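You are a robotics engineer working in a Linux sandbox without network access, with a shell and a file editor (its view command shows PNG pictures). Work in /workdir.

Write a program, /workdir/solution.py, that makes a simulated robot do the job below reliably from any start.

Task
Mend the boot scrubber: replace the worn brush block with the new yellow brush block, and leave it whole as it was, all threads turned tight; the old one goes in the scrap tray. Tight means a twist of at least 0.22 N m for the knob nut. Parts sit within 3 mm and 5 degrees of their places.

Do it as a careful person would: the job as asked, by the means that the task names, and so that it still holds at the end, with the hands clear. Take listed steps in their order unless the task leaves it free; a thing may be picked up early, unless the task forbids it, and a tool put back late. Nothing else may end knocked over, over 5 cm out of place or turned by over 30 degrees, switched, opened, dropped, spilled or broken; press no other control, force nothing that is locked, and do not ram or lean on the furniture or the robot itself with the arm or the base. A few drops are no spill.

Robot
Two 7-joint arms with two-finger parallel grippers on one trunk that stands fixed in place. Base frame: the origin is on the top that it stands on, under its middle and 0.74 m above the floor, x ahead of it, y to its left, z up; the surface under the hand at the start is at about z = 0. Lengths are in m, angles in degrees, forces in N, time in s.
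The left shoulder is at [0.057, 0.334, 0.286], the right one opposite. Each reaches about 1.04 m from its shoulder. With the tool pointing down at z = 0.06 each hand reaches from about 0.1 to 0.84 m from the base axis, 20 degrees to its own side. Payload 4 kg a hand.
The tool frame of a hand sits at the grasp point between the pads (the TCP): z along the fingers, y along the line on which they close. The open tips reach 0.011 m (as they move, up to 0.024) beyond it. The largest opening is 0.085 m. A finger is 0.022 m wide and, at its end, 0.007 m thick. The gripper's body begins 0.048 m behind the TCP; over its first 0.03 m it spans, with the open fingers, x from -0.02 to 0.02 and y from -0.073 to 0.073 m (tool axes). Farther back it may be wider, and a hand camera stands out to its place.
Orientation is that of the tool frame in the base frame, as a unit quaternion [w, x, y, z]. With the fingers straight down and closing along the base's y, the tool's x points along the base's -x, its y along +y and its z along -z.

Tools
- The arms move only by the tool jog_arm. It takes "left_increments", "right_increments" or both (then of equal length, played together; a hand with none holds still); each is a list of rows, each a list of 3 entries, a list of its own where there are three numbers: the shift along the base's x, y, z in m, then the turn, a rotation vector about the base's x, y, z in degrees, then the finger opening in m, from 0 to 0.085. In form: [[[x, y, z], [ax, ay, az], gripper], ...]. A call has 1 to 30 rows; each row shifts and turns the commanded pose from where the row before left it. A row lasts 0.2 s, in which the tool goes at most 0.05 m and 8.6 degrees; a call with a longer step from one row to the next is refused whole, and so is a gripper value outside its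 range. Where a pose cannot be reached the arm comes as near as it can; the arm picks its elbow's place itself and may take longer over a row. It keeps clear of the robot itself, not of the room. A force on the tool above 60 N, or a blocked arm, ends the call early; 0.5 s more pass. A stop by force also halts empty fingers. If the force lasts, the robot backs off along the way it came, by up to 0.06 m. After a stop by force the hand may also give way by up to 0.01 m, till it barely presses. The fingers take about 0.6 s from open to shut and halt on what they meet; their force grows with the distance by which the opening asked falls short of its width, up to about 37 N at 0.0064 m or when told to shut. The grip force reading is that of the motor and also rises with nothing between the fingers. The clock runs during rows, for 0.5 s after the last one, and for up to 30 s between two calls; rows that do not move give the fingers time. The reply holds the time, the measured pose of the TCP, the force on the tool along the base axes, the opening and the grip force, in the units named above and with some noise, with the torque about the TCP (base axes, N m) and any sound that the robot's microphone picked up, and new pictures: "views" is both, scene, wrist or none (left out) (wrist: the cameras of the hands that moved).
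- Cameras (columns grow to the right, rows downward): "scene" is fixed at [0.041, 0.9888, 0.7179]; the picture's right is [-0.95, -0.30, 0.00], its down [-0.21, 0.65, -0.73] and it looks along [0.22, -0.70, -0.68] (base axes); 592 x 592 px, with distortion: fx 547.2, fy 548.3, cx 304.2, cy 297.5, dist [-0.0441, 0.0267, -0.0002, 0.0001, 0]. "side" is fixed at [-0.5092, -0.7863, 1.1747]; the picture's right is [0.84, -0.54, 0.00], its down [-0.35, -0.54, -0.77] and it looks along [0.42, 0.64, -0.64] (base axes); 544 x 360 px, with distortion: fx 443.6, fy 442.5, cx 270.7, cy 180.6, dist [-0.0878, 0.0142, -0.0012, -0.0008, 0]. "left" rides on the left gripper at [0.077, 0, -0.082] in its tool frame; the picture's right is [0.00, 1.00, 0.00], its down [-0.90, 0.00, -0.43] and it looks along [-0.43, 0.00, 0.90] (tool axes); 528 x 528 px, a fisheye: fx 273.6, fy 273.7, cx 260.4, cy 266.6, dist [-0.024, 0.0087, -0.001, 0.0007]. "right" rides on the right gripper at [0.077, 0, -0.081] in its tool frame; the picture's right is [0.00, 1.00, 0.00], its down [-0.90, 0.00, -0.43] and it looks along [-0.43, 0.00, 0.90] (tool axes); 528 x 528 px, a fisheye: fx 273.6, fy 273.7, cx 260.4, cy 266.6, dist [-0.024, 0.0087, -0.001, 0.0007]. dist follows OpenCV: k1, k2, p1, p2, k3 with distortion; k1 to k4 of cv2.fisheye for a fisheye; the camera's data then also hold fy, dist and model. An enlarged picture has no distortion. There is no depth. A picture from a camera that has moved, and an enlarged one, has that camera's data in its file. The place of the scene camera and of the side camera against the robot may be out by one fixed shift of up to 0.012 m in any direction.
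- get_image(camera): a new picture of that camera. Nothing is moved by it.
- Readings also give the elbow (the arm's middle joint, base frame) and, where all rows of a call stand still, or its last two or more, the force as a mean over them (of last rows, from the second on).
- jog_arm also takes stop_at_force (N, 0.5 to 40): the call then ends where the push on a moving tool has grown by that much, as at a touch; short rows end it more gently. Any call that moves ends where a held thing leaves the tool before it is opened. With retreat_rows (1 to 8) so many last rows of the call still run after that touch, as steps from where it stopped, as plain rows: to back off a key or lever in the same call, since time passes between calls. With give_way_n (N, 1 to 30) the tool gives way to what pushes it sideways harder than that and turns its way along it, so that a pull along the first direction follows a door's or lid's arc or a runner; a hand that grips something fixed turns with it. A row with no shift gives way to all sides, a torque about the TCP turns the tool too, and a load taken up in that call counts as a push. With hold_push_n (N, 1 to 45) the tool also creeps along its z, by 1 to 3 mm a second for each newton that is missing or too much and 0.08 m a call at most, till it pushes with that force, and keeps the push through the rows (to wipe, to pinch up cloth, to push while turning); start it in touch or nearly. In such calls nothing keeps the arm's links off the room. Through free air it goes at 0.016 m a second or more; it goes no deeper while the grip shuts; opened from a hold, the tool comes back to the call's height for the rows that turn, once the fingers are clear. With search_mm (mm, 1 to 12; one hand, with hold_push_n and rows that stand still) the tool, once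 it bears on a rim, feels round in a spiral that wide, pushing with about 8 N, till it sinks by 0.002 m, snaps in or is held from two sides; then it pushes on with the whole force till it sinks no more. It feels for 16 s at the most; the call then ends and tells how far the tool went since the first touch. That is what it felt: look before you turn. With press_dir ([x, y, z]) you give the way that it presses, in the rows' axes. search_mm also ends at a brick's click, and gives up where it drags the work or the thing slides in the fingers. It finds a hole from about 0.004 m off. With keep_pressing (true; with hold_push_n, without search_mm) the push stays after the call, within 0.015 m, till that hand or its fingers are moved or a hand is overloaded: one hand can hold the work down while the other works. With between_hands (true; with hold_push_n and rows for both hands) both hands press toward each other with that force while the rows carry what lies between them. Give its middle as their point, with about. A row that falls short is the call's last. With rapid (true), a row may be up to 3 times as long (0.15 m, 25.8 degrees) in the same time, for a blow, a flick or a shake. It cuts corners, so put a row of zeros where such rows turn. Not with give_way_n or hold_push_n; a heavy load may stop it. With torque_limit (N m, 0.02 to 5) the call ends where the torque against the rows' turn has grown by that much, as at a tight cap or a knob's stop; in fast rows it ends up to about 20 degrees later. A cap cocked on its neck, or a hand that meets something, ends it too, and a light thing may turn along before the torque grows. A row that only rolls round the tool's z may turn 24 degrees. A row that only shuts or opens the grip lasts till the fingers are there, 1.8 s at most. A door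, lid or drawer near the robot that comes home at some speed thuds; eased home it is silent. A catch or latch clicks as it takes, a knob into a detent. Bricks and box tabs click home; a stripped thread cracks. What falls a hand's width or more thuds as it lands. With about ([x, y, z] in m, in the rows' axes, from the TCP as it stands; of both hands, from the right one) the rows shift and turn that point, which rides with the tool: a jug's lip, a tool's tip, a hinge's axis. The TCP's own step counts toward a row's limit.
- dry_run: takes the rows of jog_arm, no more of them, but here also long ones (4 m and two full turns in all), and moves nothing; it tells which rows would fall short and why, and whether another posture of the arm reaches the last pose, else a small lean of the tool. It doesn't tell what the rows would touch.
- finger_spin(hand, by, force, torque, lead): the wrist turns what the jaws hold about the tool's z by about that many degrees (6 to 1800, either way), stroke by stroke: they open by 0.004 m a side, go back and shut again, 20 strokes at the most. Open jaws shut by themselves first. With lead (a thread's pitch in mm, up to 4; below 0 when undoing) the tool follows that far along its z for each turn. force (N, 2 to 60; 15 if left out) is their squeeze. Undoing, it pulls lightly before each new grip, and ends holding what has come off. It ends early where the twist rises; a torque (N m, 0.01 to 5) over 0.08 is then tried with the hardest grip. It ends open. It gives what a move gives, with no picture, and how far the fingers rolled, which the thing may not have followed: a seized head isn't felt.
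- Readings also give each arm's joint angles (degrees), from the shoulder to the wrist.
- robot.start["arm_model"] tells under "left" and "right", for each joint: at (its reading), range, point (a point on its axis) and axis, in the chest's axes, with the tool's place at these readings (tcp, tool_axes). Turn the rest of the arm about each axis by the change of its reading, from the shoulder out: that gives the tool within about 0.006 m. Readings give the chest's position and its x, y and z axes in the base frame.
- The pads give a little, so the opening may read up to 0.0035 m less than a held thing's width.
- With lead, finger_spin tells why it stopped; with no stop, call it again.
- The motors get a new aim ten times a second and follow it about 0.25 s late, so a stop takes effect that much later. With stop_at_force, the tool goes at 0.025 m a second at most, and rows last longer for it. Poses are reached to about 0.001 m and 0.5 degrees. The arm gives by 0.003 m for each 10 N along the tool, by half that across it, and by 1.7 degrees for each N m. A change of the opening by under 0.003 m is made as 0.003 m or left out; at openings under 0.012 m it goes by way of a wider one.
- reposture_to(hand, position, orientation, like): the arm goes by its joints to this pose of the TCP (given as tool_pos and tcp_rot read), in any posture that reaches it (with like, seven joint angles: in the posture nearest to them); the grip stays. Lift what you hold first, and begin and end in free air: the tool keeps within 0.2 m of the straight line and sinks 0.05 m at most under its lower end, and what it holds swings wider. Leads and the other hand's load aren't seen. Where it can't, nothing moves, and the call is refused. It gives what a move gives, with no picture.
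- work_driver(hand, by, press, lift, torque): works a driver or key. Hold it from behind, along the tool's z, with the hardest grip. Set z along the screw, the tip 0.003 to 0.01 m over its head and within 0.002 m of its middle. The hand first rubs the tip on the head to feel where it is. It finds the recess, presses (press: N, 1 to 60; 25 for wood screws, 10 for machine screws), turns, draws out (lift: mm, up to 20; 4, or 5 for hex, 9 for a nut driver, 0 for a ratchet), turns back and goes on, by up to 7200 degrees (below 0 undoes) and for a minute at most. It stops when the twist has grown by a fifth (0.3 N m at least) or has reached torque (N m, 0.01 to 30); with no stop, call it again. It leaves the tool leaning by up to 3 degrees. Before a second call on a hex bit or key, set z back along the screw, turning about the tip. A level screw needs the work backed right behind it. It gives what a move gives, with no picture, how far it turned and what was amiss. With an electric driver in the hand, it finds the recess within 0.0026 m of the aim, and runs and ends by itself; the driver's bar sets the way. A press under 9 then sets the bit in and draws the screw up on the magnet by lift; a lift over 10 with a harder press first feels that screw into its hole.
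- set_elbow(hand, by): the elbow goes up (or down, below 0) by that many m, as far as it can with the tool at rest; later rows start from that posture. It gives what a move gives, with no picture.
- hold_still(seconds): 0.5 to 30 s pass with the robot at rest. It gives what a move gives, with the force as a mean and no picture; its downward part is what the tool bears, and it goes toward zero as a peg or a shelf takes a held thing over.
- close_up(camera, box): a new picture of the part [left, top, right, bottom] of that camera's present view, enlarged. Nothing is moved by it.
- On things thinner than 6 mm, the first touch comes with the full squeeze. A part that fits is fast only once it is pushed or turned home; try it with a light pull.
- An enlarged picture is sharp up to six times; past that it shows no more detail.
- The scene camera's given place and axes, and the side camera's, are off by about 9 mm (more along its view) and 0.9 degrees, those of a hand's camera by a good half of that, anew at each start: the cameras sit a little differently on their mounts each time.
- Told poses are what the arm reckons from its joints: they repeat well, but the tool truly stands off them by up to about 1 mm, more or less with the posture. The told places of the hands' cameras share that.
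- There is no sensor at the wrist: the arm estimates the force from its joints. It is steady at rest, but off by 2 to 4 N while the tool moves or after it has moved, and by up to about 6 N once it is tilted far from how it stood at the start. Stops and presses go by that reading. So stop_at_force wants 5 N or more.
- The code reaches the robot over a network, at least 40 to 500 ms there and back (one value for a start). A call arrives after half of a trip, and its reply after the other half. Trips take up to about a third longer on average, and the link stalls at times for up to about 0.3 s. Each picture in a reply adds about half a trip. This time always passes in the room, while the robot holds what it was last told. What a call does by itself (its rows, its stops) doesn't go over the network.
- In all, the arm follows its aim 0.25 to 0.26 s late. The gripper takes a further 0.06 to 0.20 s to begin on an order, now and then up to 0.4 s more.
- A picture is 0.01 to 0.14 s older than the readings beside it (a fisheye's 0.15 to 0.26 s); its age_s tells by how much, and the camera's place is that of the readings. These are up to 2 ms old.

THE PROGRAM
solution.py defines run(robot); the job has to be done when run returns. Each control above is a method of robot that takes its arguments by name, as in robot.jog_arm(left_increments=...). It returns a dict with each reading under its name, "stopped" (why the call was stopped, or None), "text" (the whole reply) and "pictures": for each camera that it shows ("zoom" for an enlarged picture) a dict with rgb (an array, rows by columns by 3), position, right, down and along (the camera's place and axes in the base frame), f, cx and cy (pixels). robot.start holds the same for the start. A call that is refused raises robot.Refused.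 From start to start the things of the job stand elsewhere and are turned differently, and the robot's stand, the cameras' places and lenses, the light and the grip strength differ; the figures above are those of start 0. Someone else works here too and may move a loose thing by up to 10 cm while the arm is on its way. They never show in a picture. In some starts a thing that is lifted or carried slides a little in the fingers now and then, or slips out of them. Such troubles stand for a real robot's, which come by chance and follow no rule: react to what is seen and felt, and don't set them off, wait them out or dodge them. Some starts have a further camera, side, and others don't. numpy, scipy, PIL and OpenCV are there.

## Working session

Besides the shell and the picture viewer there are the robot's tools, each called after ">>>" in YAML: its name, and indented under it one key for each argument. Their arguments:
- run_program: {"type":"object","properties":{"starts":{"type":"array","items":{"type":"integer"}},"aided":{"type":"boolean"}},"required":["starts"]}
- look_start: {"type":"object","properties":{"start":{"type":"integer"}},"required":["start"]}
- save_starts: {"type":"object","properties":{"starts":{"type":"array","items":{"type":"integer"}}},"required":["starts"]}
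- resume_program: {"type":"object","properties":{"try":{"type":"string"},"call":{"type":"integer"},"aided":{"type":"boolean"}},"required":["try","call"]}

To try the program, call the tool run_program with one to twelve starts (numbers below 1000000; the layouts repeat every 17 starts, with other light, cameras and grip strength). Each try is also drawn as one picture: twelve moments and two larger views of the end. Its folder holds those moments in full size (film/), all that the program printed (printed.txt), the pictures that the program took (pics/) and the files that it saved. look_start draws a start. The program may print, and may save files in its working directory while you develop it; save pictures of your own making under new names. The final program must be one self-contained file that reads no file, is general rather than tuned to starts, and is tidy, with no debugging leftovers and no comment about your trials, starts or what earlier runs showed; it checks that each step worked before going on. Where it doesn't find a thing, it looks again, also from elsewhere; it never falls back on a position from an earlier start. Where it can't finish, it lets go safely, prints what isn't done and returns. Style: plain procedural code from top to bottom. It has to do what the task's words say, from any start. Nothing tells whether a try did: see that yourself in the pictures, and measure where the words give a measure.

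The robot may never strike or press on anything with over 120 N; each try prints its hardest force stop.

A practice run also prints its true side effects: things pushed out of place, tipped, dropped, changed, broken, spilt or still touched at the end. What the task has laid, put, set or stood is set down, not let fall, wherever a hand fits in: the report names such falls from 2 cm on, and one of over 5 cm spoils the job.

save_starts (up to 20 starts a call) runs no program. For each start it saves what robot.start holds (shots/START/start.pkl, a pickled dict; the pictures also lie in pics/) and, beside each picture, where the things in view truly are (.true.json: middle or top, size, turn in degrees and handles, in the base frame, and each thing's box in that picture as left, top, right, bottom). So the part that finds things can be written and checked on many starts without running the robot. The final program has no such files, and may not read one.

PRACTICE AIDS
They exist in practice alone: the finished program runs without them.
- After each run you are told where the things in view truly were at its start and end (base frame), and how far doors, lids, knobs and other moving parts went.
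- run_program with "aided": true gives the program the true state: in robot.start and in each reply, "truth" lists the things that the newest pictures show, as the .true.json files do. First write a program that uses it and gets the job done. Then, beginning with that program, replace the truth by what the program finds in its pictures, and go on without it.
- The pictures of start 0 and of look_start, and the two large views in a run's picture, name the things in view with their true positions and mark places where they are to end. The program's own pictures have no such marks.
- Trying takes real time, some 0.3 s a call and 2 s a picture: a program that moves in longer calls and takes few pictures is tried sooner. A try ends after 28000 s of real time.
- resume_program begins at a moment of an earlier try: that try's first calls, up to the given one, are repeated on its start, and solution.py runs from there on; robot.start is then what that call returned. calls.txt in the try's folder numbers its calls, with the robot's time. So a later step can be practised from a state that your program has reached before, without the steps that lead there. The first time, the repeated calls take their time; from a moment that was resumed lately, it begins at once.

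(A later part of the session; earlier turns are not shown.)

>>> run_program:
  starts: [120,121,122,123,124,125,126,127,128,129,130,131]

```text
start 120: the program ran to its end; ended at 1038 s after 594 calls; force stops 0; side effects: none; picture: runs/019_start120/film.png
truly, at the start (base frame, m): scrubber base middle [0.361, 0.063, 0.021], turned 167.0 degrees; yellow brush block middle [0.352, 0.025, 0.029], turned 167.0 degrees; yellow brush block middle [0.058, 0.153, 0.022], turned 94.0 degrees; clamp frame middle [0.361, 0.063, 0.048], turned 167.0 degrees; knob nut middle [0.479, 0.035, 0.045], turned 167.0 degrees; knob nut middle [0.242, 0.091, 0.045], turned 167.0 degrees; worn brush block middle [0.37, 0.101, 0.029], turned 167.0 degrees; scrap tray top [0.745, 0.09, 0.004], turned 180.0 degrees; leaflet middle [0.368, -0.216, 0.133], turned 169.0 degrees
truly, at the end (base frame, m): scrubber base middle [0.36, 0.064, 0.021], turned 166.0 degrees; yellow brush block middle [0.351, 0.026, 0.029], turned 166.0 degrees; yellow brush block middle [0.37, 0.102, 0.029], turned -14.0 degrees; clamp frame middle [0.361, 0.065, 0.048], turned 166.0 degrees; knob nut middle [0.479, 0.035, 0.045], turned -178.0 degrees; knob nut middle [0.242, 0.093, 0.045], turned -140.0 degrees; worn brush block middle [0.747, 0.091, 0.026], turned 180.0 degrees; scrap tray top [0.745, 0.09, 0.004], turned 180.0 degrees; recorder lid middle [0.075, -0.77, 0.021], turned 0.0 degrees; leaflet middle [0.38, -0.536, 0.133], turned 0.0 degrees; recorder case middle [0.35, -0.922, 0.025], turned 0.0 degrees; cell board middle [0.085, -0.935, 0.011], turned 0.0 degrees
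The scrubber is mended.

start 121: the program ran to its end; ended at 1059 s after 598 calls; force stops 0; side effects: none; picture: runs/019_start121/film.png
truly, at the start (base frame, m): scrubber base middle [0.292, 0.323, 0.021], turned -114.0 degrees; yellow brush block middle [0.327, 0.307, 0.029], turned -114.0 degrees; yellow brush block middle [0.175, -0.046, 0.022], turned 147.0 degrees; clamp frame middle [0.292, 0.323, 0.048], turned -114.0 degrees; knob nut middle [0.342, 0.435, 0.045], turned -114.0 degrees; knob nut middle [0.242, 0.212, 0.045], turned -114.0 degrees; worn brush block middle [0.256, 0.339, 0.029], turned -114.0 degrees; scrap tray top [0.26, 0.645, 0.004], turned -90.0 degrees; scrap tray middle [0.26, 0.645, 0.018], turned -90.0 degrees; leaflet middle [0.612, 0.243, 0.133], turned -87.0 degrees; repair log book middle [0.32, -0.285, 0.009], turned -93.0 degrees
truly, at the end (base frame, m): scrubber base middle [0.291, 0.324, 0.021], turned -114.0 degrees; yellow brush block middle [0.326, 0.309, 0.029], turned -113.0 degrees; yellow brush block middle [0.255, 0.34, 0.029], turned -113.0 degrees; clamp frame middle [0.291, 0.325, 0.048], turned -114.0 degrees; knob nut middle [0.339, 0.436, 0.045], turned -106.0 degrees; knob nut middle [0.242, 0.213, 0.045], turned -63.0 degrees; worn brush block middle [0.261, 0.647, 0.026], turned -91.0 degrees; scrap tray top [0.26, 0.645, 0.004], turned -90.0 degrees; scrap tray middle [0.26, 0.645, 0.018], turned -90.0 degrees
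The scrubber is mended.

start 122: the program ran to its end; ended at 1117 s after 620 calls; force stops 0; side effects: none; picture: runs/019_start122/film.png
truly, at the start (base frame, m): scrubber base middle [0.259, 0.257, 0.021], turned -108.0 degrees; yellow brush block middle [0.296, 0.245, 0.029], turned -108.0 degrees; yellow brush block middle [0.257, -0.105, 0.022], turned 90.0 degrees; clamp frame middle [0.259, 0.257, 0.048], turned -108.0 degrees; knob nut middle [0.296, 0.373, 0.045], turned -108.0 degrees; knob nut middle [0.221, 0.141, 0.045], turned -108.0 degrees; worn brush block middle [0.222, 0.269, 0.029], turned -108.0 degrees; scrap tray top [0.26, 0.595, 0.004], turned -90.0 degrees; scrap tray middle [0.26, 0.595, 0.018], turned -90.0 degrees; leaflet middle [0.58, 0.323, 0.133], turned -85.0 degrees
truly, at the end (base frame, m): scrubber base middle [0.256, 0.258, 0.021], turned -107.0 degrees; yellow brush block middle [0.293, 0.247, 0.029], turned -106.0 degrees; yellow brush block middle [0.218, 0.268, 0.029], turned 74.0 degrees; clamp frame middle [0.255, 0.258, 0.048], turned -107.0 degrees; knob nut middle [0.291, 0.375, 0.045], turned -129.0 degrees; knob nut middle [0.221, 0.141, 0.045], turned 144.0 degrees; worn brush block middle [0.258, 0.596, 0.026], turned 90.0 degrees; scrap tray top [0.26, 0.595, 0.004], turned -90.0 degrees; scrap tray middle [0.26, 0.595, 0.018], turned -90.0 degrees
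At 952 s: there is no room for the hand at the first nut.
The scrubber is mended.

start 123: the program ran to its end; ended at 1194 s after 613 calls; force stops 0; side effects: none; picture: runs/019_start123/film.png
truly, at the start (base frame, m): scrubber base middle [0.308, -0.101, 0.021], turned -149.0 degrees; yellow brush block middle [0.328, -0.134, 0.029], turned -149.0 degrees; yellow brush block middle [0.37, -0.357, 0.022], turned -134.0 degrees; clamp frame middle [0.308, -0.101, 0.048], turned -149.0 degrees; knob nut middle [0.413, -0.038, 0.045], turned -149.0 degrees; knob nut middle [0.203, -0.164, 0.045], turned -149.0 degrees; worn brush block middle [0.288, -0.068, 0.029], turned -149.0 degrees; scrap tray top [0.31, 0.345, 0.004], turned -90.0 degrees; leaflet middle [0.628, 0.012, 0.133], turned -89.0 degrees; repair log book middle [0.37, -0.585, 0.009], turned -93.0 degrees
truly, at the end (base frame, m): scrubber base middle [0.308, -0.101, 0.021], turned -149.0 degrees; yellow brush block middle [0.328, -0.135, 0.029], turned -149.0 degrees; yellow brush block middle [0.288, -0.067, 0.029], turned -149.0 degrees; clamp frame middle [0.308, -0.101, 0.048], turned -149.0 degrees; knob nut middle [0.413, -0.039, 0.045], turned -121.0 degrees; knob nut middle [0.203, -0.164, 0.045], turned -85.0 degrees; worn brush block middle [0.311, 0.351, 0.026], turned -90.0 degrees; scrap tray top [0.31, 0.345, 0.004], turned -90.0 degrees; repair log book middle [0.37, -0.585, 0.009], turned -93.0 degrees
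The scrubber is mended.

start 124: the program ran to its end; ended at 1069 s after 556 calls; force stops 0; side effects: none; picture: runs/019_start124/film.png
truly, at the start (base frame, m): scrubber base middle [0.452, 0.074, 0.021], turned 175.0 degrees; yellow brush block middle [0.448, 0.035, 0.029], turned 175.0 degrees; yellow brush block middle [0.12, 0.125, 0.022], turned -129.0 degrees; clamp frame middle [0.452, 0.074, 0.048], turned 175.0 degrees; knob nut middle [0.573, 0.063, 0.045], turned 175.0 degrees; knob nut middle [0.33, 0.084, 0.045], turned 175.0 degrees; worn brush block middle [0.455, 0.113, 0.029], turned 175.0 degrees; scrap tray top [0.745, 0.09, 0.004], turned 180.0 degrees; leaflet middle [0.372, -0.17, 0.133], turned 180.0 degrees
truly, at the end (base frame, m): scrubber base middle [0.451, 0.074, 0.021], turned 175.0 degrees; yellow brush block middle [0.448, 0.035, 0.029], turned 175.0 degrees; yellow brush block middle [0.454, 0.113, 0.029], turned 175.0 degrees; clamp frame middle [0.451, 0.074, 0.048], turned 175.0 degrees; knob nut middle [0.573, 0.063, 0.045], turned 178.0 degrees; knob nut middle [0.329, 0.084, 0.045], turned -141.0 degrees; worn brush block middle [0.744, 0.09, 0.026], turned -180.0 degrees; scrap tray top [0.745, 0.09, 0.004], turned 180.0 degrees; recorder lid middle [0.075, -0.77, 0.021], turned 0.0 degrees; leaflet middle [0.38, -0.536, 0.133], turned 0.0 degrees; recorder case middle [0.35, -0.922, 0.025], turned 0.0 degrees; cell board middle [0.085, -0.935, 0.011], turned 0.0 degrees
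The scrubber is mended.

start 125: the program ran to its end; ended at 1251 s after 597 calls; force stops 0; side effects: none; picture: runs/019_start125/film.png
truly, at the start (base frame, m): scrubber base middle [0.188, 0.032, 0.021], turned -91.0 degrees; yellow brush block middle [0.227, 0.031, 0.029], turned -91.0 degrees; yellow brush block middle [0.36, -0.361, 0.022], turned 149.0 degrees; clamp frame middle [0.188, 0.032, 0.048], turned -91.0 degrees; knob nut middle [0.19, 0.154, 0.045], turned -91.0 degrees; knob nut middle [0.187, -0.09, 0.045], turned -91.0 degrees; worn brush block middle [0.149, 0.032, 0.029], turned -91.0 degrees; scrap tray top [0.26, 0.395, 0.004], turned -90.0 degrees; leaflet middle [0.596, -0.115, 0.133], turned -92.0 degrees; scrap tray middle [0.26, 0.395, 0.018], turned -90.0 degrees
truly, at the end (base frame, m): scrubber base middle [0.188, 0.032, 0.021], turned -91.0 degrees; yellow brush block middle [0.227, 0.031, 0.029], turned -91.0 degrees; yellow brush block middle [0.149, 0.032, 0.029], turned -91.0 degrees; clamp frame middle [0.187, 0.032, 0.048], turned -91.0 degrees; knob nut middle [0.19, 0.154, 0.045], turned -55.0 degrees; knob nut middle [0.186, -0.09, 0.045], turned -53.0 degrees; worn brush block middle [0.257, 0.398, 0.026], turned -91.0 degrees; scrap tray top [0.26, 0.395, 0.004], turned -90.0 degrees; repair log book middle [0.32, -0.535, 0.009], turned -93.0 degrees
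At 462 s: there is no room for the hand at the worn block.
At 488 s: there is no room for the hand at the worn block.
The scrubber is mended.

start 126: the program ran to its end; ended at 1090 s after 633 calls; force stops 0; side effects: none; picture: runs/019_start126/film.png
truly, at the start (base frame, m): scrubber base middle [0.192, -0.09, 0.021], turned -101.0 degrees; yellow brush block middle [0.23, -0.098, 0.029], turned -101.0 degrees; yellow brush block middle [0.253, -0.403, 0.022], turned -17.0 degrees; clamp frame middle [0.192, -0.09, 0.048], turned -101.0 degrees; knob nut middle [0.215, 0.029, 0.045], turned -101.0 degrees; knob nut middle [0.168, -0.21, 0.045], turned -101.0 degrees; worn brush block middle [0.153, -0.083, 0.029], turned -101.0 degrees; scrap tray top [0.21, 0.245, 0.004], turned -90.0 degrees; leaflet middle [0.52, -0.062, 0.133], turned -83.0 degrees; leaflet middle [0.836, -0.12, 0.133], turned 90.0 degrees
truly, at the end (base frame, m): scrubber base middle [0.191, -0.09, 0.021], turned -101.0 degrees; yellow brush block middle [0.229, -0.098, 0.029], turned -101.0 degrees; yellow brush block middle [0.153, -0.082, 0.029], turned 79.0 degrees; clamp frame middle [0.19, -0.091, 0.048], turned -101.0 degrees; knob nut middle [0.215, 0.029, 0.045], turned -133.0 degrees; knob nut middle [0.168, -0.21, 0.045], turned -151.0 degrees; worn brush block middle [0.21, 0.248, 0.026], turned -90.0 degrees; scrap tray top [0.21, 0.245, 0.004], turned -90.0 degrees; repair log book middle [0.27, -0.685, 0.009], turned -93.0 degrees
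The scrubber is mended.

start 127: the program ran to its end; ended at 1208 s after 612 calls; force stops 0; side effects: none; picture: runs/019_start127/film.png
truly, at the start (base frame, m): scrubber base middle [0.184, -0.064, 0.021], turned -74.0 degrees; yellow brush block middle [0.222, -0.053, 0.029], turned -74.0 degrees; yellow brush block middle [0.219, -0.405, 0.022], turned -141.0 degrees; clamp frame middle [0.184, -0.064, 0.048], turned -74.0 degrees; knob nut middle [0.151, 0.053, 0.045], turned -74.0 degrees; knob nut middle [0.218, -0.181, 0.045], turned -74.0 degrees; worn brush block middle [0.147, -0.075, 0.029], turned -74.0 degrees; scrap tray top [0.26, 0.295, 0.004], turned -90.0 degrees; leaflet middle [0.555, -0.201, 0.133], turned -94.0 degrees; leaflet middle [0.886, -0.07, 0.133], turned 90.0 degrees
truly, at the end (base frame, m): scrubber base middle [0.184, -0.064, 0.021], turned -74.0 degrees; yellow brush block middle [0.221, -0.053, 0.029], turned -74.0 degrees; yellow brush block middle [0.147, -0.075, 0.029], turned -74.0 degrees; clamp frame middle [0.184, -0.065, 0.048], turned -74.0 degrees; knob nut middle [0.151, 0.053, 0.045], turned -62.0 degrees; knob nut middle [0.218, -0.181, 0.045], turned 1.0 degrees; worn brush block middle [0.261, 0.299, 0.026], turned -90.0 degrees; scrap tray top [0.26, 0.295, 0.004], turned -90.0 degrees; repair log book middle [0.32, -0.635, 0.009], turned -93.0 degrees
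At 535 s: the left hand has no free way.
The scrubber is mended.

start 128: the program ran to its end; ended at 1206 s after 576 calls; force stops 0; side effects: none; picture: runs/019_start128/film.png
truly, at the start (base frame, m): scrubber base middle [0.368, 0.143, 0.021], turned 140.0 degrees; yellow brush block middle [0.343, 0.113, 0.029], turned 140.0 degrees; yellow brush block middle [0.103, 0.126, 0.022], turned -71.0 degrees; clamp frame middle [0.368, 0.143, 0.048], turned 140.0 degrees; knob nut middle [0.461, 0.064, 0.045], turned 140.0 degrees; knob nut middle [0.275, 0.222, 0.045], turned 140.0 degrees; worn brush block middle [0.394, 0.173, 0.029], turned 140.0 degrees; scrap tray top [0.745, 0.09, 0.004], turned 180.0 degrees; leaflet middle [0.481, -0.232, 0.133], turned -166.0 degrees
truly, at the end (base frame, m): scrubber base middle [0.368, 0.143, 0.021], turned 140.0 degrees; yellow brush block middle [0.343, 0.113, 0.029], turned 140.0 degrees; yellow brush block middle [0.394, 0.173, 0.029], turned -40.0 degrees; clamp frame middle [0.369, 0.143, 0.048], turned 140.0 degrees; knob nut middle [0.462, 0.064, 0.045], turned -161.0 degrees; knob nut middle [0.275, 0.221, 0.045], turned -153.0 degrees; worn brush block middle [0.747, 0.089, 0.026], turned 180.0 degrees; scrap tray top [0.745, 0.09, 0.004], turned 180.0 degrees; recorder lid middle [0.075, -0.77, 0.021], turned 0.0 degrees; leaflet middle [0.38, -0.536, 0.133], turned 0.0 degrees; recorder case middle [0.35, -0.922, 0.025], turned 0.0 degrees; cell board middle [0.085, -0.935, 0.011], turned 0.0 degrees
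The scrubber is mended.

start 129: the program ran to its end; ended at 1229 s after 641 calls; force stops 0; side effects: none; picture: runs/019_start129/film.png
truly, at the start (base frame, m): scrubber base middle [0.214, -0.097, 0.021], turned -83.0 degrees; yellow brush block middle [0.253, -0.092, 0.029], turned -83.0 degrees; yellow brush block middle [0.264, -0.368, 0.022], turned 149.0 degrees; clamp frame middle [0.214, -0.097, 0.048], turned -83.0 degrees; knob nut middle [0.199, 0.024, 0.045], turned -83.0 degrees; knob nut middle [0.229, -0.218, 0.045], turned -83.0 degrees; worn brush block middle [0.176, -0.101, 0.029], turned -83.0 degrees; scrap tray top [0.26, 0.295, 0.004], turned -90.0 degrees; leaflet middle [0.575, 0.023, 0.133], turned -72.0 degrees; repair log book middle [0.32, -0.635, 0.009], turned -93.0 degrees; scrap tray middle [0.26, 0.295, 0.018], turned -90.0 degrees; leaflet middle [0.886, -0.07, 0.133], turned 90.0 degrees
truly, at the end (base frame, m): scrubber base middle [0.215, -0.096, 0.021], turned -83.0 degrees; yellow brush block middle [0.253, -0.092, 0.029], turned -83.0 degrees; yellow brush block middle [0.176, -0.101, 0.029], turned 97.0 degrees; clamp frame middle [0.214, -0.097, 0.048], turned -83.0 degrees; knob nut middle [0.199, 0.025, 0.045], turned -86.0 degrees; knob nut middle [0.23, -0.217, 0.045], turned -1.0 degrees; worn brush block middle [0.261, 0.298, 0.026], turned -90.0 degrees; repair log book middle [0.32, -0.635, 0.009], turned -93.0 degrees
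At 551 s: the new block hangs by its bristles.
The scrubber is mended.

start 130: the program ran to its end; ended at 1426 s after 689 calls; force stops 0; side effects: none; picture: runs/019_start130/film.png
truly, at the start (base frame, m): scrubber base middle [0.256, 0.32, 0.021], turned -66.0 degrees; yellow brush block middle [0.292, 0.335, 0.029], turned -66.0 degrees; yellow brush block middle [0.126, -0.016, 0.022], turned 71.0 degrees; clamp frame middle [0.256, 0.32, 0.048], turned -66.0 degrees; knob nut middle [0.207, 0.432, 0.045], turned -66.0 degrees; knob nut middle [0.304, 0.208, 0.045], turned -66.0 degrees; worn brush block middle [0.22, 0.304, 0.029], turned -66.0 degrees; scrap tray top [0.31, 0.645, 0.004], turned -90.0 degrees; leaflet middle [0.541, 0.361, 0.133], turned -88.0 degrees; scrap tray middle [0.31, 0.645, 0.018], turned -90.0 degrees
truly, at the end (base frame, m): scrubber base middle [0.253, 0.318, 0.021], turned -68.0 degrees; yellow brush block middle [0.289, 0.333, 0.029], turned -68.0 degrees; yellow brush block middle [0.218, 0.303, 0.029], turned 112.0 degrees; clamp frame middle [0.253, 0.319, 0.048], turned -68.0 degrees; knob nut middle [0.207, 0.431, 0.045], turned -104.0 degrees; knob nut middle [0.3, 0.205, 0.045], turned -30.0 degrees; worn brush block middle [0.31, 0.646, 0.026], turned 90.0 degrees; scrap tray top [0.31, 0.645, 0.004], turned -90.0 degrees; scrap tray middle [0.31, 0.645, 0.018], turned -90.0 degrees
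The scrubber is mended.

start 131: the program ran to its end; ended at 1026 s after 577 calls; force stops 0; side effects: none; picture: runs/019_start131/film.png
truly, at the start (base frame, m): scrubber base middle [0.431, 0.115, 0.021], turned 121.0 degrees; yellow brush block middle [0.398, 0.095, 0.029], turned 121.0 degrees; yellow brush block middle [0.123, -0.07, 0.022], turned 101.0 degrees; clamp frame middle [0.431, 0.115, 0.048], turned 121.0 degrees; knob nut middle [0.494, 0.01, 0.045], turned 121.0 degrees; knob nut middle [0.368, 0.219, 0.045], turned 121.0 degrees; worn brush block middle [0.465, 0.135, 0.029], turned 121.0 degrees; scrap tray top [0.745, 0.09, 0.004], turned 180.0 degrees; leaflet middle [0.489, -0.215, 0.133], turned -180.0 degrees; leaflet middle [0.38, -0.536, 0.133], turned 0.0 degrees
truly, at the end (base frame, m): scrubber base middle [0.431, 0.114, 0.021], turned 121.0 degrees; yellow brush block middle [0.397, 0.094, 0.029], turned 121.0 degrees; yellow brush block middle [0.465, 0.134, 0.029], turned 121.0 degrees; clamp frame middle [0.432, 0.114, 0.048], turned 121.0 degrees; knob nut middle [0.493, 0.01, 0.045], turned 99.0 degrees; knob nut middle [0.368, 0.219, 0.045], turned 166.0 degrees; worn brush block middle [0.746, 0.089, 0.026], turned 180.0 degrees; scrap tray top [0.745, 0.09, 0.004], turned 180.0 degrees; recorder lid middle [0.075, -0.77, 0.021], turned 0.0 degrees; leaflet middle [0.38, -0.536, 0.133], turned 0.0 degrees; recorder case middle [0.35, -0.922, 0.025], turned 0.0 degrees; cell board middle [0.085, -0.935, 0.011], turned 0.0 degrees
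The scrubber is mended.
```

```bash
cd /workdir && ls runs/019_start130 runs/019_start130/film | head -40; tail -5 runs/019_start130/calls.txt | cut -c1-220; python3 - <<'E'
import numpy as np
# end states as reported: base(x,y,yaw), kept, new, frame, nut, nut
R={120:[(.36,.064,166),(.351,.026,166),(.37,.102,-14),(.361,.065,166),(.479,.035),(.242,.093)],
121:[(.291,.324,-114),(.326,.309,-113),(.255,.34,-113),(.291,.325,-114),(.339,.436),(.242,.213)],
122:[(.256,.258,-107),(.293,.247,-106),(.218,.268,74),(.255,.258,-107),(.291,.375),(.221,.141)],
123:[(.308,-.101,-149),(.328,-.135,-149),(.288,-.067,-149),(.308,-.101,-149),(.413,-.039),(.203,-.164)],
124:[(.451,.074,175),(.448,.035,175),(.454,.113,175),(.451,.074,175),(.573,.063),(.329,.084)],
125:[(.188,.032,-91),(.227,.031,-91),(.149,.032,-91),(.187,.032,-91),(.19,.154),(.186,-.09)],
126:[(.191,-.09,-101),(.229,-.098,-101),(.153,-.082,79),(.19,-.091,-101),(.215,.029),(.168,-.21)],
127:[(.184,-.064,-74),(.221,-.053,-74),(.147,-.075,-74),(.184,-.065,-74),(.151,.053),(.218,-.181)],
128:[(.368,.143,140),(.343,.113,140),(.394,.173,-40),(.369,.143,140),(.462,.064),(.275,.221)],
129:[(.215,-.096,-83),(.253,-.092,-83),(.176,-.101,97),(.214,-.097,-83),(.199,.025),(.23,-.217)],
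130:[(.253,.318,-68),(.289,.333,-68),(.218,.303,112),(.253,.319,-68),(.207,.431),(.3,.205)],
131:[(.431,.114,121),(.397,.094,121),(.465,.134,121),(.432,.114,121),(.493,.01),(.368,.219)]}
for s,(b,k,n,f,n1,n2) in R.items():
    a=np.radians(b[2]); M=np.array([[np.cos(a),np.sin(a)],[-np.sin(a),np.cos(a)]])
    L=lambda p:M@(np.array(p[:2])-b[:2])*1000
    e=[np.hypot(*(np.abs(L(p))-t)) for p,t in ((k,(0,39)),(n,(0,39)),(f,(0,0)),(n1,(122,0)),(n2,(122,0)))]
    print(s,np.round(e,1),[(p[2]-b[2]+90)%180-90 for p in (k,n,f)])
E
```

```text
runs/019_start130:
calls.txt
film
film.png
pics
printed.txt
solution.py

runs/019_start130/film:
00_0s.png
01_50s.png
02_108s.png
03_162s.png
04_235s.png
05_335s.png
06_518s.png
07_714s.png
08_885s.png
09_1035s.png
10_1274s.png
11_1426s.png
685 1416.7 s jog_arm
686 1418.3 s jog_arm
687 1419.7 s jog_arm
688 1423.6 s jog_arm
689 1426.0 s reposture_to
120 [0.5 0.6 1.4 0.8 0.6] [0, 0, 0]
121 [1.1 0.4 1.  1.7 0.8] [1, 1, 0]
122 [0.5 1.6 1.  0.7 0.7] [1, 1, 0]
123 [0.6 0.6 0.  0.9 0.5] [0, 0, 0]
124 [0.4 0.4 0.  0.6 0.8] [0, 0, 0]
125 [0.3 0.7 1.  0.1 0.1] [0, 0, 0]
126 [0.6 0.6 1.4 1.  0.4] [0, 0, 0]
127 [0.5 0.5 1.  0.7 0.5] [0, 0, 0]
128 [0.1 0.9 1.  0.8 0.6] [0, 0, 0]
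129 [1.  0.4 1.4 1.1 0.2] [0, 0, 0]
130 [0.4 1.2 1.  0.3 1.3] [0, 0, 0]
131 [0.6 0.6 1.  1.  0.5] [0, 0, 0]
```

View /workdir/runs/019_start130/film.png

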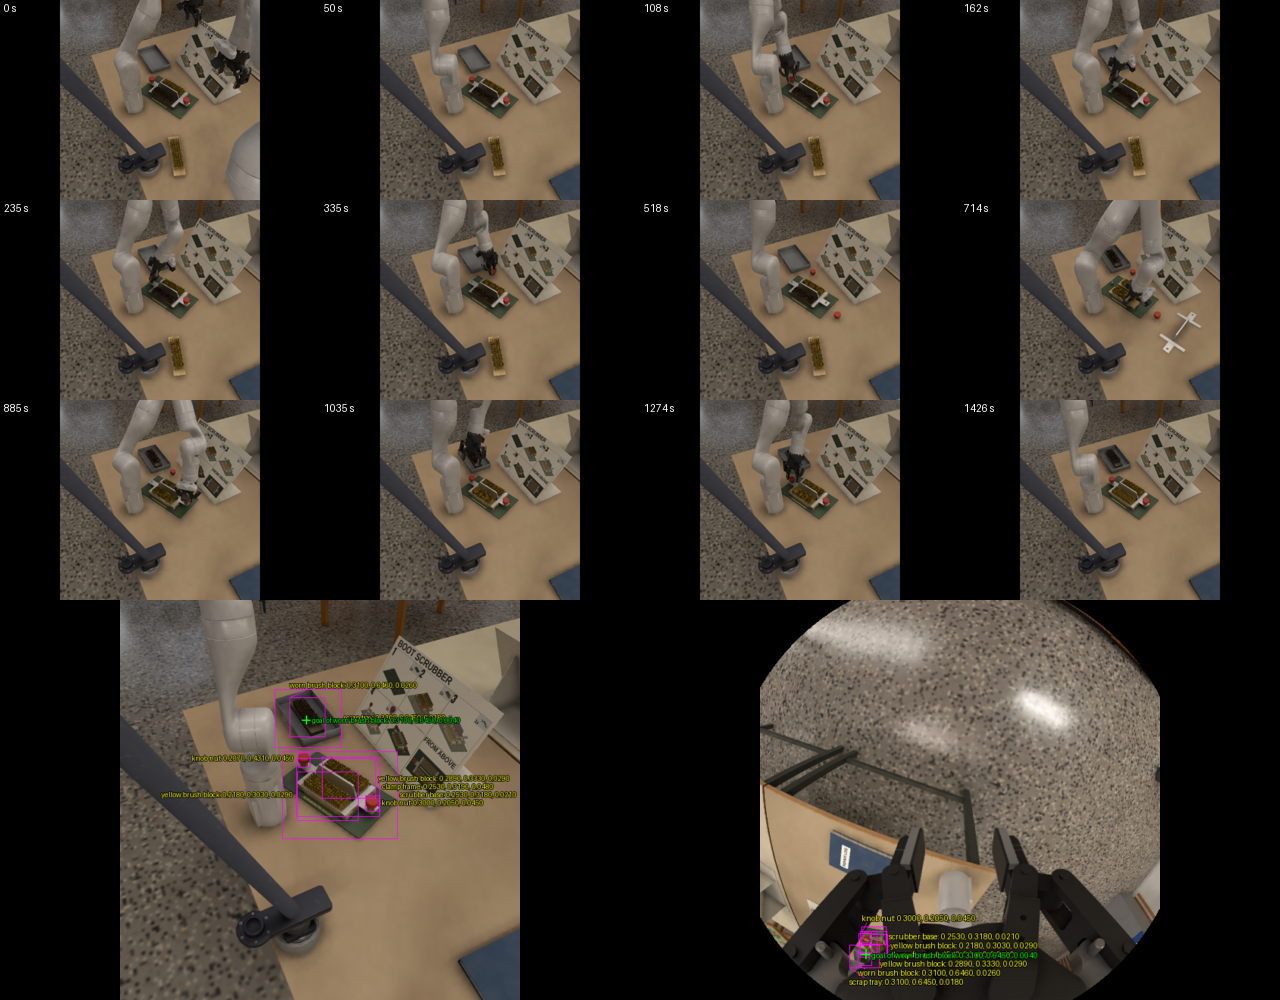

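>>> run_program:
  starts: [132,133,134,135,136,138,139,144,147,150,151,153]

```text
start 132: the program ran to its end; ended at 1170 s after 580 calls; force stops 0; side effects: none; picture: runs/020_start132/film.png
truly, at the start (base frame, m): scrubber base middle [0.403, 0.169, 0.021], turned 169.0 degrees; yellow brush block middle [0.396, 0.131, 0.029], turned 169.0 degrees; yellow brush block middle [0.11, -0.036, 0.022], turned -73.0 degrees; clamp frame middle [0.403, 0.169, 0.048], turned 169.0 degrees; knob nut middle [0.523, 0.147, 0.045], turned 169.0 degrees; knob nut middle [0.283, 0.192, 0.045], turned 169.0 degrees; worn brush block middle [0.41, 0.208, 0.029], turned 169.0 degrees; scrap tray top [0.745, 0.09, 0.004], turned 180.0 degrees; leaflet middle [0.479, -0.23, 0.133], turned -165.0 degrees
truly, at the end (base frame, m): scrubber base middle [0.403, 0.169, 0.021], turned 170.0 degrees; yellow brush block middle [0.396, 0.132, 0.029], turned 169.0 degrees; yellow brush block middle [0.411, 0.208, 0.029], turned -10.0 degrees; clamp frame middle [0.403, 0.17, 0.048], turned 169.0 degrees; knob nut middle [0.523, 0.147, 0.045], turned 162.0 degrees; knob nut middle [0.283, 0.191, 0.045], turned -125.0 degrees; worn brush block middle [0.745, 0.089, 0.026], turned -180.0 degrees; scrap tray top [0.745, 0.09, 0.004], turned 180.0 degrees; recorder lid middle [0.075, -0.77, 0.021], turned 0.0 degrees; leaflet middle [0.38, -0.536, 0.133], turned 0.0 degrees; recorder case middle [0.35, -0.922, 0.025], turned 0.0 degrees; cell board middle [0.085, -0.935, 0.011], turned 0.0 degrees
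The scrubber is mended.

start 133: the program ran to its end; ended at 1091 s after 609 calls; force stops 0; side effects: none; picture: runs/020_start133/film.png
truly, at the start (base frame, m): scrubber base middle [0.211, 0.129, 0.021], turned -97.0 degrees; yellow brush block middle [0.25, 0.124, 0.029], turned -97.0 degrees; yellow brush block middle [0.169, -0.142, 0.022], turned 40.0 degrees; clamp frame middle [0.211, 0.129, 0.048], turned -97.0 degrees; knob nut middle [0.227, 0.25, 0.045], turned -97.0 degrees; knob nut middle [0.196, 0.008, 0.045], turned -97.0 degrees; worn brush block middle [0.173, 0.134, 0.029], turned -97.0 degrees; scrap tray top [0.21, 0.545, 0.004], turned -90.0 degrees; leaflet middle [0.505, 0.24, 0.133], turned -78.0 degrees; scrap tray middle [0.21, 0.545, 0.018], turned -90.0 degrees
truly, at the end (base frame, m): scrubber base middle [0.211, 0.129, 0.021], turned -97.0 degrees; yellow brush block middle [0.249, 0.124, 0.029], turned -97.0 degrees; yellow brush block middle [0.172, 0.134, 0.029], turned 82.0 degrees; clamp frame middle [0.21, 0.129, 0.048], turned -98.0 degrees; knob nut middle [0.226, 0.25, 0.045], turned -92.0 degrees; knob nut middle [0.195, 0.008, 0.045], turned 11.0 degrees; worn brush block middle [0.214, 0.545, 0.026], turned 91.0 degrees; scrap tray top [0.21, 0.545, 0.004], turned -90.0 degrees; scrap tray middle [0.21, 0.545, 0.018], turned -90.0 degrees
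The scrubber is mended.

start 134: the program ran to its end; ended at 1430 s after 825 calls; force stops 0; side effects: none; picture: runs/020_start134/film.png
truly, at the start (base frame, m): scrubber base middle [0.236, 0.276, 0.021], turned -89.0 degrees; yellow brush block middle [0.275, 0.277, 0.029], turned -89.0 degrees; yellow brush block middle [0.21, 0.004, 0.022], turned 158.0 degrees; clamp frame middle [0.236, 0.276, 0.048], turned -89.0 degrees; knob nut middle [0.233, 0.398, 0.045], turned -89.0 degrees; knob nut middle [0.239, 0.154, 0.045], turned -89.0 degrees; worn brush block middle [0.197, 0.275, 0.029], turned -89.0 degrees; scrap tray top [0.21, 0.645, 0.004], turned -90.0 degrees; leaflet middle [0.512, 0.256, 0.133], turned -76.0 degrees; scrap tray middle [0.21, 0.645, 0.018], turned -90.0 degrees; repair log book middle [0.27, -0.285, 0.009], turned -93.0 degrees
truly, at the end (base frame, m): scrubber base middle [0.236, 0.276, 0.021], turned -89.0 degrees; yellow brush block middle [0.274, 0.276, 0.029], turned -89.0 degrees; yellow brush block middle [0.197, 0.275, 0.029], turned -89.0 degrees; clamp frame middle [0.235, 0.276, 0.048], turned -89.0 degrees; knob nut middle [0.233, 0.398, 0.045], turned -61.0 degrees; knob nut middle [0.239, 0.154, 0.045], turned -122.0 degrees; worn brush block middle [0.211, 0.646, 0.026], turned 90.0 degrees; scrap tray top [0.21, 0.645, 0.004], turned -90.0 degrees; scrap tray middle [0.21, 0.645, 0.018], turned -90.0 degrees
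At 692 s: the frame has moved.
At 714 s: the frame is not where it was.
At 743 s: the frame has slipped.
The scrubber is mended.

start 135: the program ran to its end; ended at 1169 s after 648 calls; force stops 0; side effects: none; picture: runs/020_start135/film.png
truly, at the start (base frame, m): scrubber base middle [0.231, -0.023, 0.021], turned -43.0 degrees; yellow brush block middle [0.258, 0.005, 0.029], turned -43.0 degrees; yellow brush block middle [0.226, -0.301, 0.022], turned 131.0 degrees; clamp frame middle [0.231, -0.023, 0.048], turned -43.0 degrees; knob nut middle [0.142, 0.06, 0.045], turned -43.0 degrees; knob nut middle [0.32, -0.107, 0.045], turned -43.0 degrees; worn brush block middle [0.204, -0.052, 0.029], turned -43.0 degrees; scrap tray top [0.26, 0.295, 0.004], turned -90.0 degrees; leaflet middle [0.578, -0.152, 0.133], turned -85.0 degrees; scrap tray middle [0.26, 0.295, 0.018], turned -90.0 degrees
truly, at the end (base frame, m): scrubber base middle [0.231, -0.023, 0.021], turned -43.0 degrees; yellow brush block middle [0.257, 0.005, 0.029], turned -43.0 degrees; yellow brush block middle [0.204, -0.052, 0.029], turned 137.0 degrees; clamp frame middle [0.231, -0.024, 0.048], turned -43.0 degrees; knob nut middle [0.141, 0.06, 0.045], turned -56.0 degrees; knob nut middle [0.32, -0.106, 0.045], turned 42.0 degrees; worn brush block middle [0.259, 0.298, 0.026], turned -89.0 degrees; scrap tray top [0.26, 0.295, 0.004], turned -90.0 degrees; repair log book middle [0.32, -0.635, 0.009], turned -93.0 degrees
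At 362 s: the second nut is caught.
The scrubber is mended.

start 136: the program ran to its end; ended at 1364 s after 649 calls; force stops 0; side effects: none; picture: runs/020_start136/film.png
truly, at the start (base frame, m): scrubber base middle [0.254, 0.218, 0.021], turned -91.0 degrees; yellow brush block middle [0.293, 0.217, 0.029], turned -91.0 degrees; yellow brush block middle [0.173, -0.063, 0.022], turned -10.0 degrees; clamp frame middle [0.254, 0.218, 0.048], turned -91.0 degrees; knob nut middle [0.256, 0.34, 0.045], turned -91.0 degrees; knob nut middle [0.252, 0.096, 0.045], turned -91.0 degrees; worn brush block middle [0.215, 0.219, 0.029], turned -91.0 degrees; scrap tray top [0.21, 0.595, 0.004], turned -90.0 degrees; leaflet middle [0.544, 0.233, 0.133], turned -94.0 degrees; scrap tray middle [0.21, 0.595, 0.018], turned -90.0 degrees
truly, at the end (base frame, m): scrubber base middle [0.25, 0.217, 0.021], turned -93.0 degrees; yellow brush block middle [0.288, 0.215, 0.029], turned -93.0 degrees; yellow brush block middle [0.211, 0.219, 0.029], turned 87.0 degrees; clamp frame middle [0.249, 0.216, 0.048], turned -93.0 degrees; knob nut middle [0.256, 0.339, 0.045], turned -94.0 degrees; knob nut middle [0.244, 0.095, 0.045], turned -6.0 degrees; worn brush block middle [0.214, 0.595, 0.026], turned 90.0 degrees; scrap tray top [0.21, 0.595, 0.004], turned -90.0 degrees; scrap tray middle [0.21, 0.595, 0.018], turned -90.0 degrees
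At 658 s: the frame has moved.
At 681 s: the frame is not where it was.
The scrubber is mended.

start 138: the program ran to its end; ended at 1206 s after 567 calls; force stops 0; side effects: none; picture: runs/020_start138/film.png
truly, at the start (base frame, m): scrubber base middle [0.292, 0.323, 0.021], turned -114.0 degrees; yellow brush block middle [0.327, 0.307, 0.029], turned -114.0 degrees; yellow brush block middle [0.175, -0.046, 0.022], turned 147.0 degrees; clamp frame middle [0.292, 0.323, 0.048], turned -114.0 degrees; knob nut middle [0.342, 0.435, 0.045], turned -114.0 degrees; knob nut middle [0.242, 0.212, 0.045], turned -114.0 degrees; worn brush block middle [0.256, 0.339, 0.029], turned -114.0 degrees; scrap tray top [0.26, 0.645, 0.004], turned -90.0 degrees; scrap tray middle [0.26, 0.645, 0.018], turned -90.0 degrees; leaflet middle [0.612, 0.243, 0.133], turned -87.0 degrees; repair log book middle [0.32, -0.285, 0.009], turned -93.0 degrees
truly, at the end (base frame, m): scrubber base middle [0.292, 0.323, 0.021], turned -114.0 degrees; yellow brush block middle [0.327, 0.307, 0.029], turned -114.0 degrees; yellow brush block middle [0.256, 0.339, 0.029], turned -114.0 degrees; clamp frame middle [0.293, 0.324, 0.048], turned -114.0 degrees; knob nut middle [0.342, 0.434, 0.045], turned -93.0 degrees; knob nut middle [0.243, 0.212, 0.045], turned -63.0 degrees; worn brush block middle [0.262, 0.645, 0.026], turned -90.0 degrees; scrap tray top [0.26, 0.645, 0.004], turned -90.0 degrees; scrap tray middle [0.26, 0.645, 0.018], turned -90.0 degrees
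The scrubber is mended.

start 139: the program ran to its end; ended at 996 s after 615 calls; force stops 0; side effects: none; picture: runs/020_start139/film.png
truly, at the start (base frame, m): scrubber base middle [0.259, 0.257, 0.021], turned -108.0 degrees; yellow brush block middle [0.296, 0.245, 0.029], turned -108.0 degrees; yellow brush block middle [0.257, -0.105, 0.022], turned 90.0 degrees; clamp frame middle [0.259, 0.257, 0.048], turned -108.0 degrees; knob nut middle [0.296, 0.373, 0.045], turned -108.0 degrees; knob nut middle [0.221, 0.141, 0.045], turned -108.0 degrees; worn brush block middle [0.222, 0.269, 0.029], turned -108.0 degrees; scrap tray top [0.26, 0.595, 0.004], turned -90.0 degrees; leaflet middle [0.58, 0.323, 0.133], turned -85.0 degrees; scrap tray middle [0.26, 0.595, 0.018], turned -90.0 degrees; repair log book middle [0.32, -0.335, 0.009], turned -93.0 degrees
truly, at the end (base frame, m): scrubber base middle [0.257, 0.257, 0.021], turned -107.0 degrees; yellow brush block middle [0.294, 0.246, 0.029], turned -107.0 degrees; yellow brush block middle [0.22, 0.268, 0.029], turned 73.0 degrees; clamp frame middle [0.257, 0.258, 0.048], turned -107.0 degrees; knob nut middle [0.293, 0.374, 0.045], turned -134.0 degrees; knob nut middle [0.222, 0.14, 0.045], turned -66.0 degrees; worn brush block middle [0.262, 0.595, 0.026], turned 89.0 degrees; scrap tray top [0.26, 0.595, 0.004], turned -90.0 degrees; scrap tray middle [0.26, 0.595, 0.018], turned -90.0 degrees
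The scrubber is mended.

start 144: the program ran to its end; ended at 1206 s after 601 calls; force stops 0; side effects: none; picture: runs/020_start144/film.png
truly, at the start (base frame, m): scrubber base middle [0.184, -0.064, 0.021], turned -74.0 degrees; yellow brush block middle [0.222, -0.053, 0.029], turned -74.0 degrees; yellow brush block middle [0.219, -0.405, 0.022], turned -141.0 degrees; clamp frame middle [0.184, -0.064, 0.048], turned -74.0 degrees; knob nut middle [0.151, 0.053, 0.045], turned -74.0 degrees; knob nut middle [0.218, -0.181, 0.045], turned -74.0 degrees; worn brush block middle [0.147, -0.075, 0.029], turned -74.0 degrees; scrap tray top [0.26, 0.295, 0.004], turned -90.0 degrees; leaflet middle [0.555, -0.201, 0.133], turned -94.0 degrees; repair log book middle [0.32, -0.635, 0.009], turned -93.0 degrees
truly, at the end (base frame, m): scrubber base middle [0.185, -0.064, 0.021], turned -74.0 degrees; yellow brush block middle [0.222, -0.053, 0.029], turned -74.0 degrees; yellow brush block middle [0.147, -0.075, 0.029], turned 106.0 degrees; clamp frame middle [0.184, -0.065, 0.048], turned -74.0 degrees; knob nut middle [0.151, 0.053, 0.045], turned -49.0 degrees; knob nut middle [0.218, -0.181, 0.045], turned 11.0 degrees; worn brush block middle [0.261, 0.301, 0.026], turned -90.0 degrees; scrap tray top [0.26, 0.295, 0.004], turned -90.0 degrees; repair log book middle [0.32, -0.635, 0.009], turned -93.0 degrees
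At 546 s: the left hand has no free way.
The scrubber is mended.

start 147: the program ran to its end; ended at 1314 s after 711 calls; force stops 0; side effects: none; picture: runs/020_start147/film.png
truly, at the start (base frame, m): scrubber base middle [0.256, 0.32, 0.021], turned -66.0 degrees; yellow brush block middle [0.292, 0.335, 0.029], turned -66.0 degrees; yellow brush block middle [0.126, -0.016, 0.022], turned 71.0 degrees; clamp frame middle [0.256, 0.32, 0.048], turned -66.0 degrees; knob nut middle [0.207, 0.432, 0.045], turned -66.0 degrees; knob nut middle [0.304, 0.208, 0.045], turned -66.0 degrees; worn brush block middle [0.22, 0.304, 0.029], turned -66.0 degrees; scrap tray top [0.31, 0.645, 0.004], turned -90.0 degrees; scrap tray middle [0.31, 0.645, 0.018], turned -90.0 degrees; leaflet middle [0.541, 0.361, 0.133], turned -88.0 degrees
truly, at the end (base frame, m): scrubber base middle [0.252, 0.317, 0.021], turned -68.0 degrees; yellow brush block middle [0.287, 0.332, 0.029], turned -68.0 degrees; yellow brush block middle [0.216, 0.303, 0.029], turned 112.0 degrees; clamp frame middle [0.251, 0.318, 0.048], turned -68.0 degrees; knob nut middle [0.206, 0.43, 0.045], turned -139.0 degrees; knob nut middle [0.297, 0.204, 0.045], turned -18.0 degrees; worn brush block middle [0.31, 0.646, 0.026], turned 90.0 degrees; scrap tray top [0.31, 0.645, 0.004], turned -90.0 degrees; scrap tray middle [0.31, 0.645, 0.018], turned -90.0 degrees
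At 603 s: the new block has moved.
At 635 s: the new block is not where it was.
The scrubber is mended.

start 150: the program ran to its end; ended at 1126 s after 622 calls; force stops 0; side effects: none; picture: runs/020_start150/film.png
truly, at the start (base frame, m): scrubber base middle [0.211, 0.129, 0.021], turned -97.0 degrees; yellow brush block middle [0.25, 0.124, 0.029], turned -97.0 degrees; yellow brush block middle [0.169, -0.142, 0.022], turned 40.0 degrees; clamp frame middle [0.211, 0.129, 0.048], turned -97.0 degrees; knob nut middle [0.227, 0.25, 0.045], turned -97.0 degrees; knob nut middle [0.196, 0.008, 0.045], turned -97.0 degrees; worn brush block middle [0.173, 0.134, 0.029], turned -97.0 degrees; scrap tray top [0.21, 0.545, 0.004], turned -90.0 degrees; leaflet middle [0.505, 0.24, 0.133], turned -78.0 degrees; scrap tray middle [0.21, 0.545, 0.018], turned -90.0 degrees
truly, at the end (base frame, m): scrubber base middle [0.212, 0.129, 0.021], turned -97.0 degrees; yellow brush block middle [0.25, 0.124, 0.029], turned -97.0 degrees; yellow brush block middle [0.173, 0.134, 0.029], turned 83.0 degrees; clamp frame middle [0.211, 0.13, 0.048], turned -97.0 degrees; knob nut middle [0.227, 0.25, 0.045], turned -130.0 degrees; knob nut middle [0.197, 0.008, 0.045], turned 1.0 degrees; worn brush block middle [0.214, 0.545, 0.026], turned 90.0 degrees; scrap tray top [0.21, 0.545, 0.004], turned -90.0 degrees; scrap tray middle [0.21, 0.545, 0.018], turned -90.0 degrees
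At 797 s: the first nut has moved.
At 827 s: the first nut is not where it was.
The scrubber is mended.

start 151: the program ran to its end; ended at 1420 s after 793 calls; force stops 0; side effects: none; picture: runs/020_start151/film.png
truly, at the start (base frame, m): scrubber base middle [0.236, 0.276, 0.021], turned -89.0 degrees; yellow brush block middle [0.275, 0.277, 0.029], turned -89.0 degrees; yellow brush block middle [0.21, 0.004, 0.022], turned 158.0 degrees; clamp frame middle [0.236, 0.276, 0.048], turned -89.0 degrees; knob nut middle [0.233, 0.398, 0.045], turned -89.0 degrees; knob nut middle [0.239, 0.154, 0.045], turned -89.0 degrees; worn brush block middle [0.197, 0.275, 0.029], turned -89.0 degrees; scrap tray top [0.21, 0.645, 0.004], turned -90.0 degrees; leaflet middle [0.512, 0.256, 0.133], turned -76.0 degrees; scrap tray middle [0.21, 0.645, 0.018], turned -90.0 degrees
truly, at the end (base frame, m): scrubber base middle [0.237, 0.276, 0.021], turned -89.0 degrees; yellow brush block middle [0.275, 0.277, 0.029], turned -89.0 degrees; yellow brush block middle [0.198, 0.275, 0.029], turned -89.0 degrees; clamp frame middle [0.236, 0.276, 0.048], turned -89.0 degrees; knob nut middle [0.234, 0.398, 0.045], turned -156.0 degrees; knob nut middle [0.239, 0.154, 0.045], turned -85.0 degrees; worn brush block middle [0.209, 0.647, 0.026], turned 90.0 degrees; scrap tray top [0.21, 0.645, 0.004], turned -90.0 degrees; scrap tray middle [0.21, 0.645, 0.018], turned -90.0 degrees
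The scrubber is mended.

start 153: the program ran to its end; ended at 1426 s after 621 calls; force stops 0; side effects: none; picture: runs/020_start153/film.png
truly, at the start (base frame, m): scrubber base middle [0.254, 0.218, 0.021], turned -91.0 degrees; yellow brush block middle [0.293, 0.217, 0.029], turned -91.0 degrees; yellow brush block middle [0.173, -0.063, 0.022], turned -10.0 degrees; clamp frame middle [0.254, 0.218, 0.048], turned -91.0 degrees; knob nut middle [0.256, 0.34, 0.045], turned -91.0 degrees; knob nut middle [0.252, 0.096, 0.045], turned -91.0 degrees; worn brush block middle [0.215, 0.219, 0.029], turned -91.0 degrees; scrap tray top [0.21, 0.595, 0.004], turned -90.0 degrees; leaflet middle [0.544, 0.233, 0.133], turned -94.0 degrees; scrap tray middle [0.21, 0.595, 0.018], turned -90.0 degrees; repair log book middle [0.27, -0.335, 0.009], turned -93.0 degrees
truly, at the end (base frame, m): scrubber base middle [0.253, 0.218, 0.021], turned -91.0 degrees; yellow brush block middle [0.292, 0.217, 0.029], turned -91.0 degrees; yellow brush block middle [0.214, 0.219, 0.029], turned 89.0 degrees; clamp frame middle [0.253, 0.219, 0.048], turned -91.0 degrees; knob nut middle [0.256, 0.34, 0.045], turned -83.0 degrees; knob nut middle [0.251, 0.096, 0.045], turned 15.0 degrees; worn brush block middle [0.21, 0.597, 0.026], turned 90.0 degrees; scrap tray top [0.21, 0.595, 0.004], turned -90.0 degrees; scrap tray middle [0.21, 0.595, 0.018], turned -90.0 degrees
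The scrubber is mended.
```

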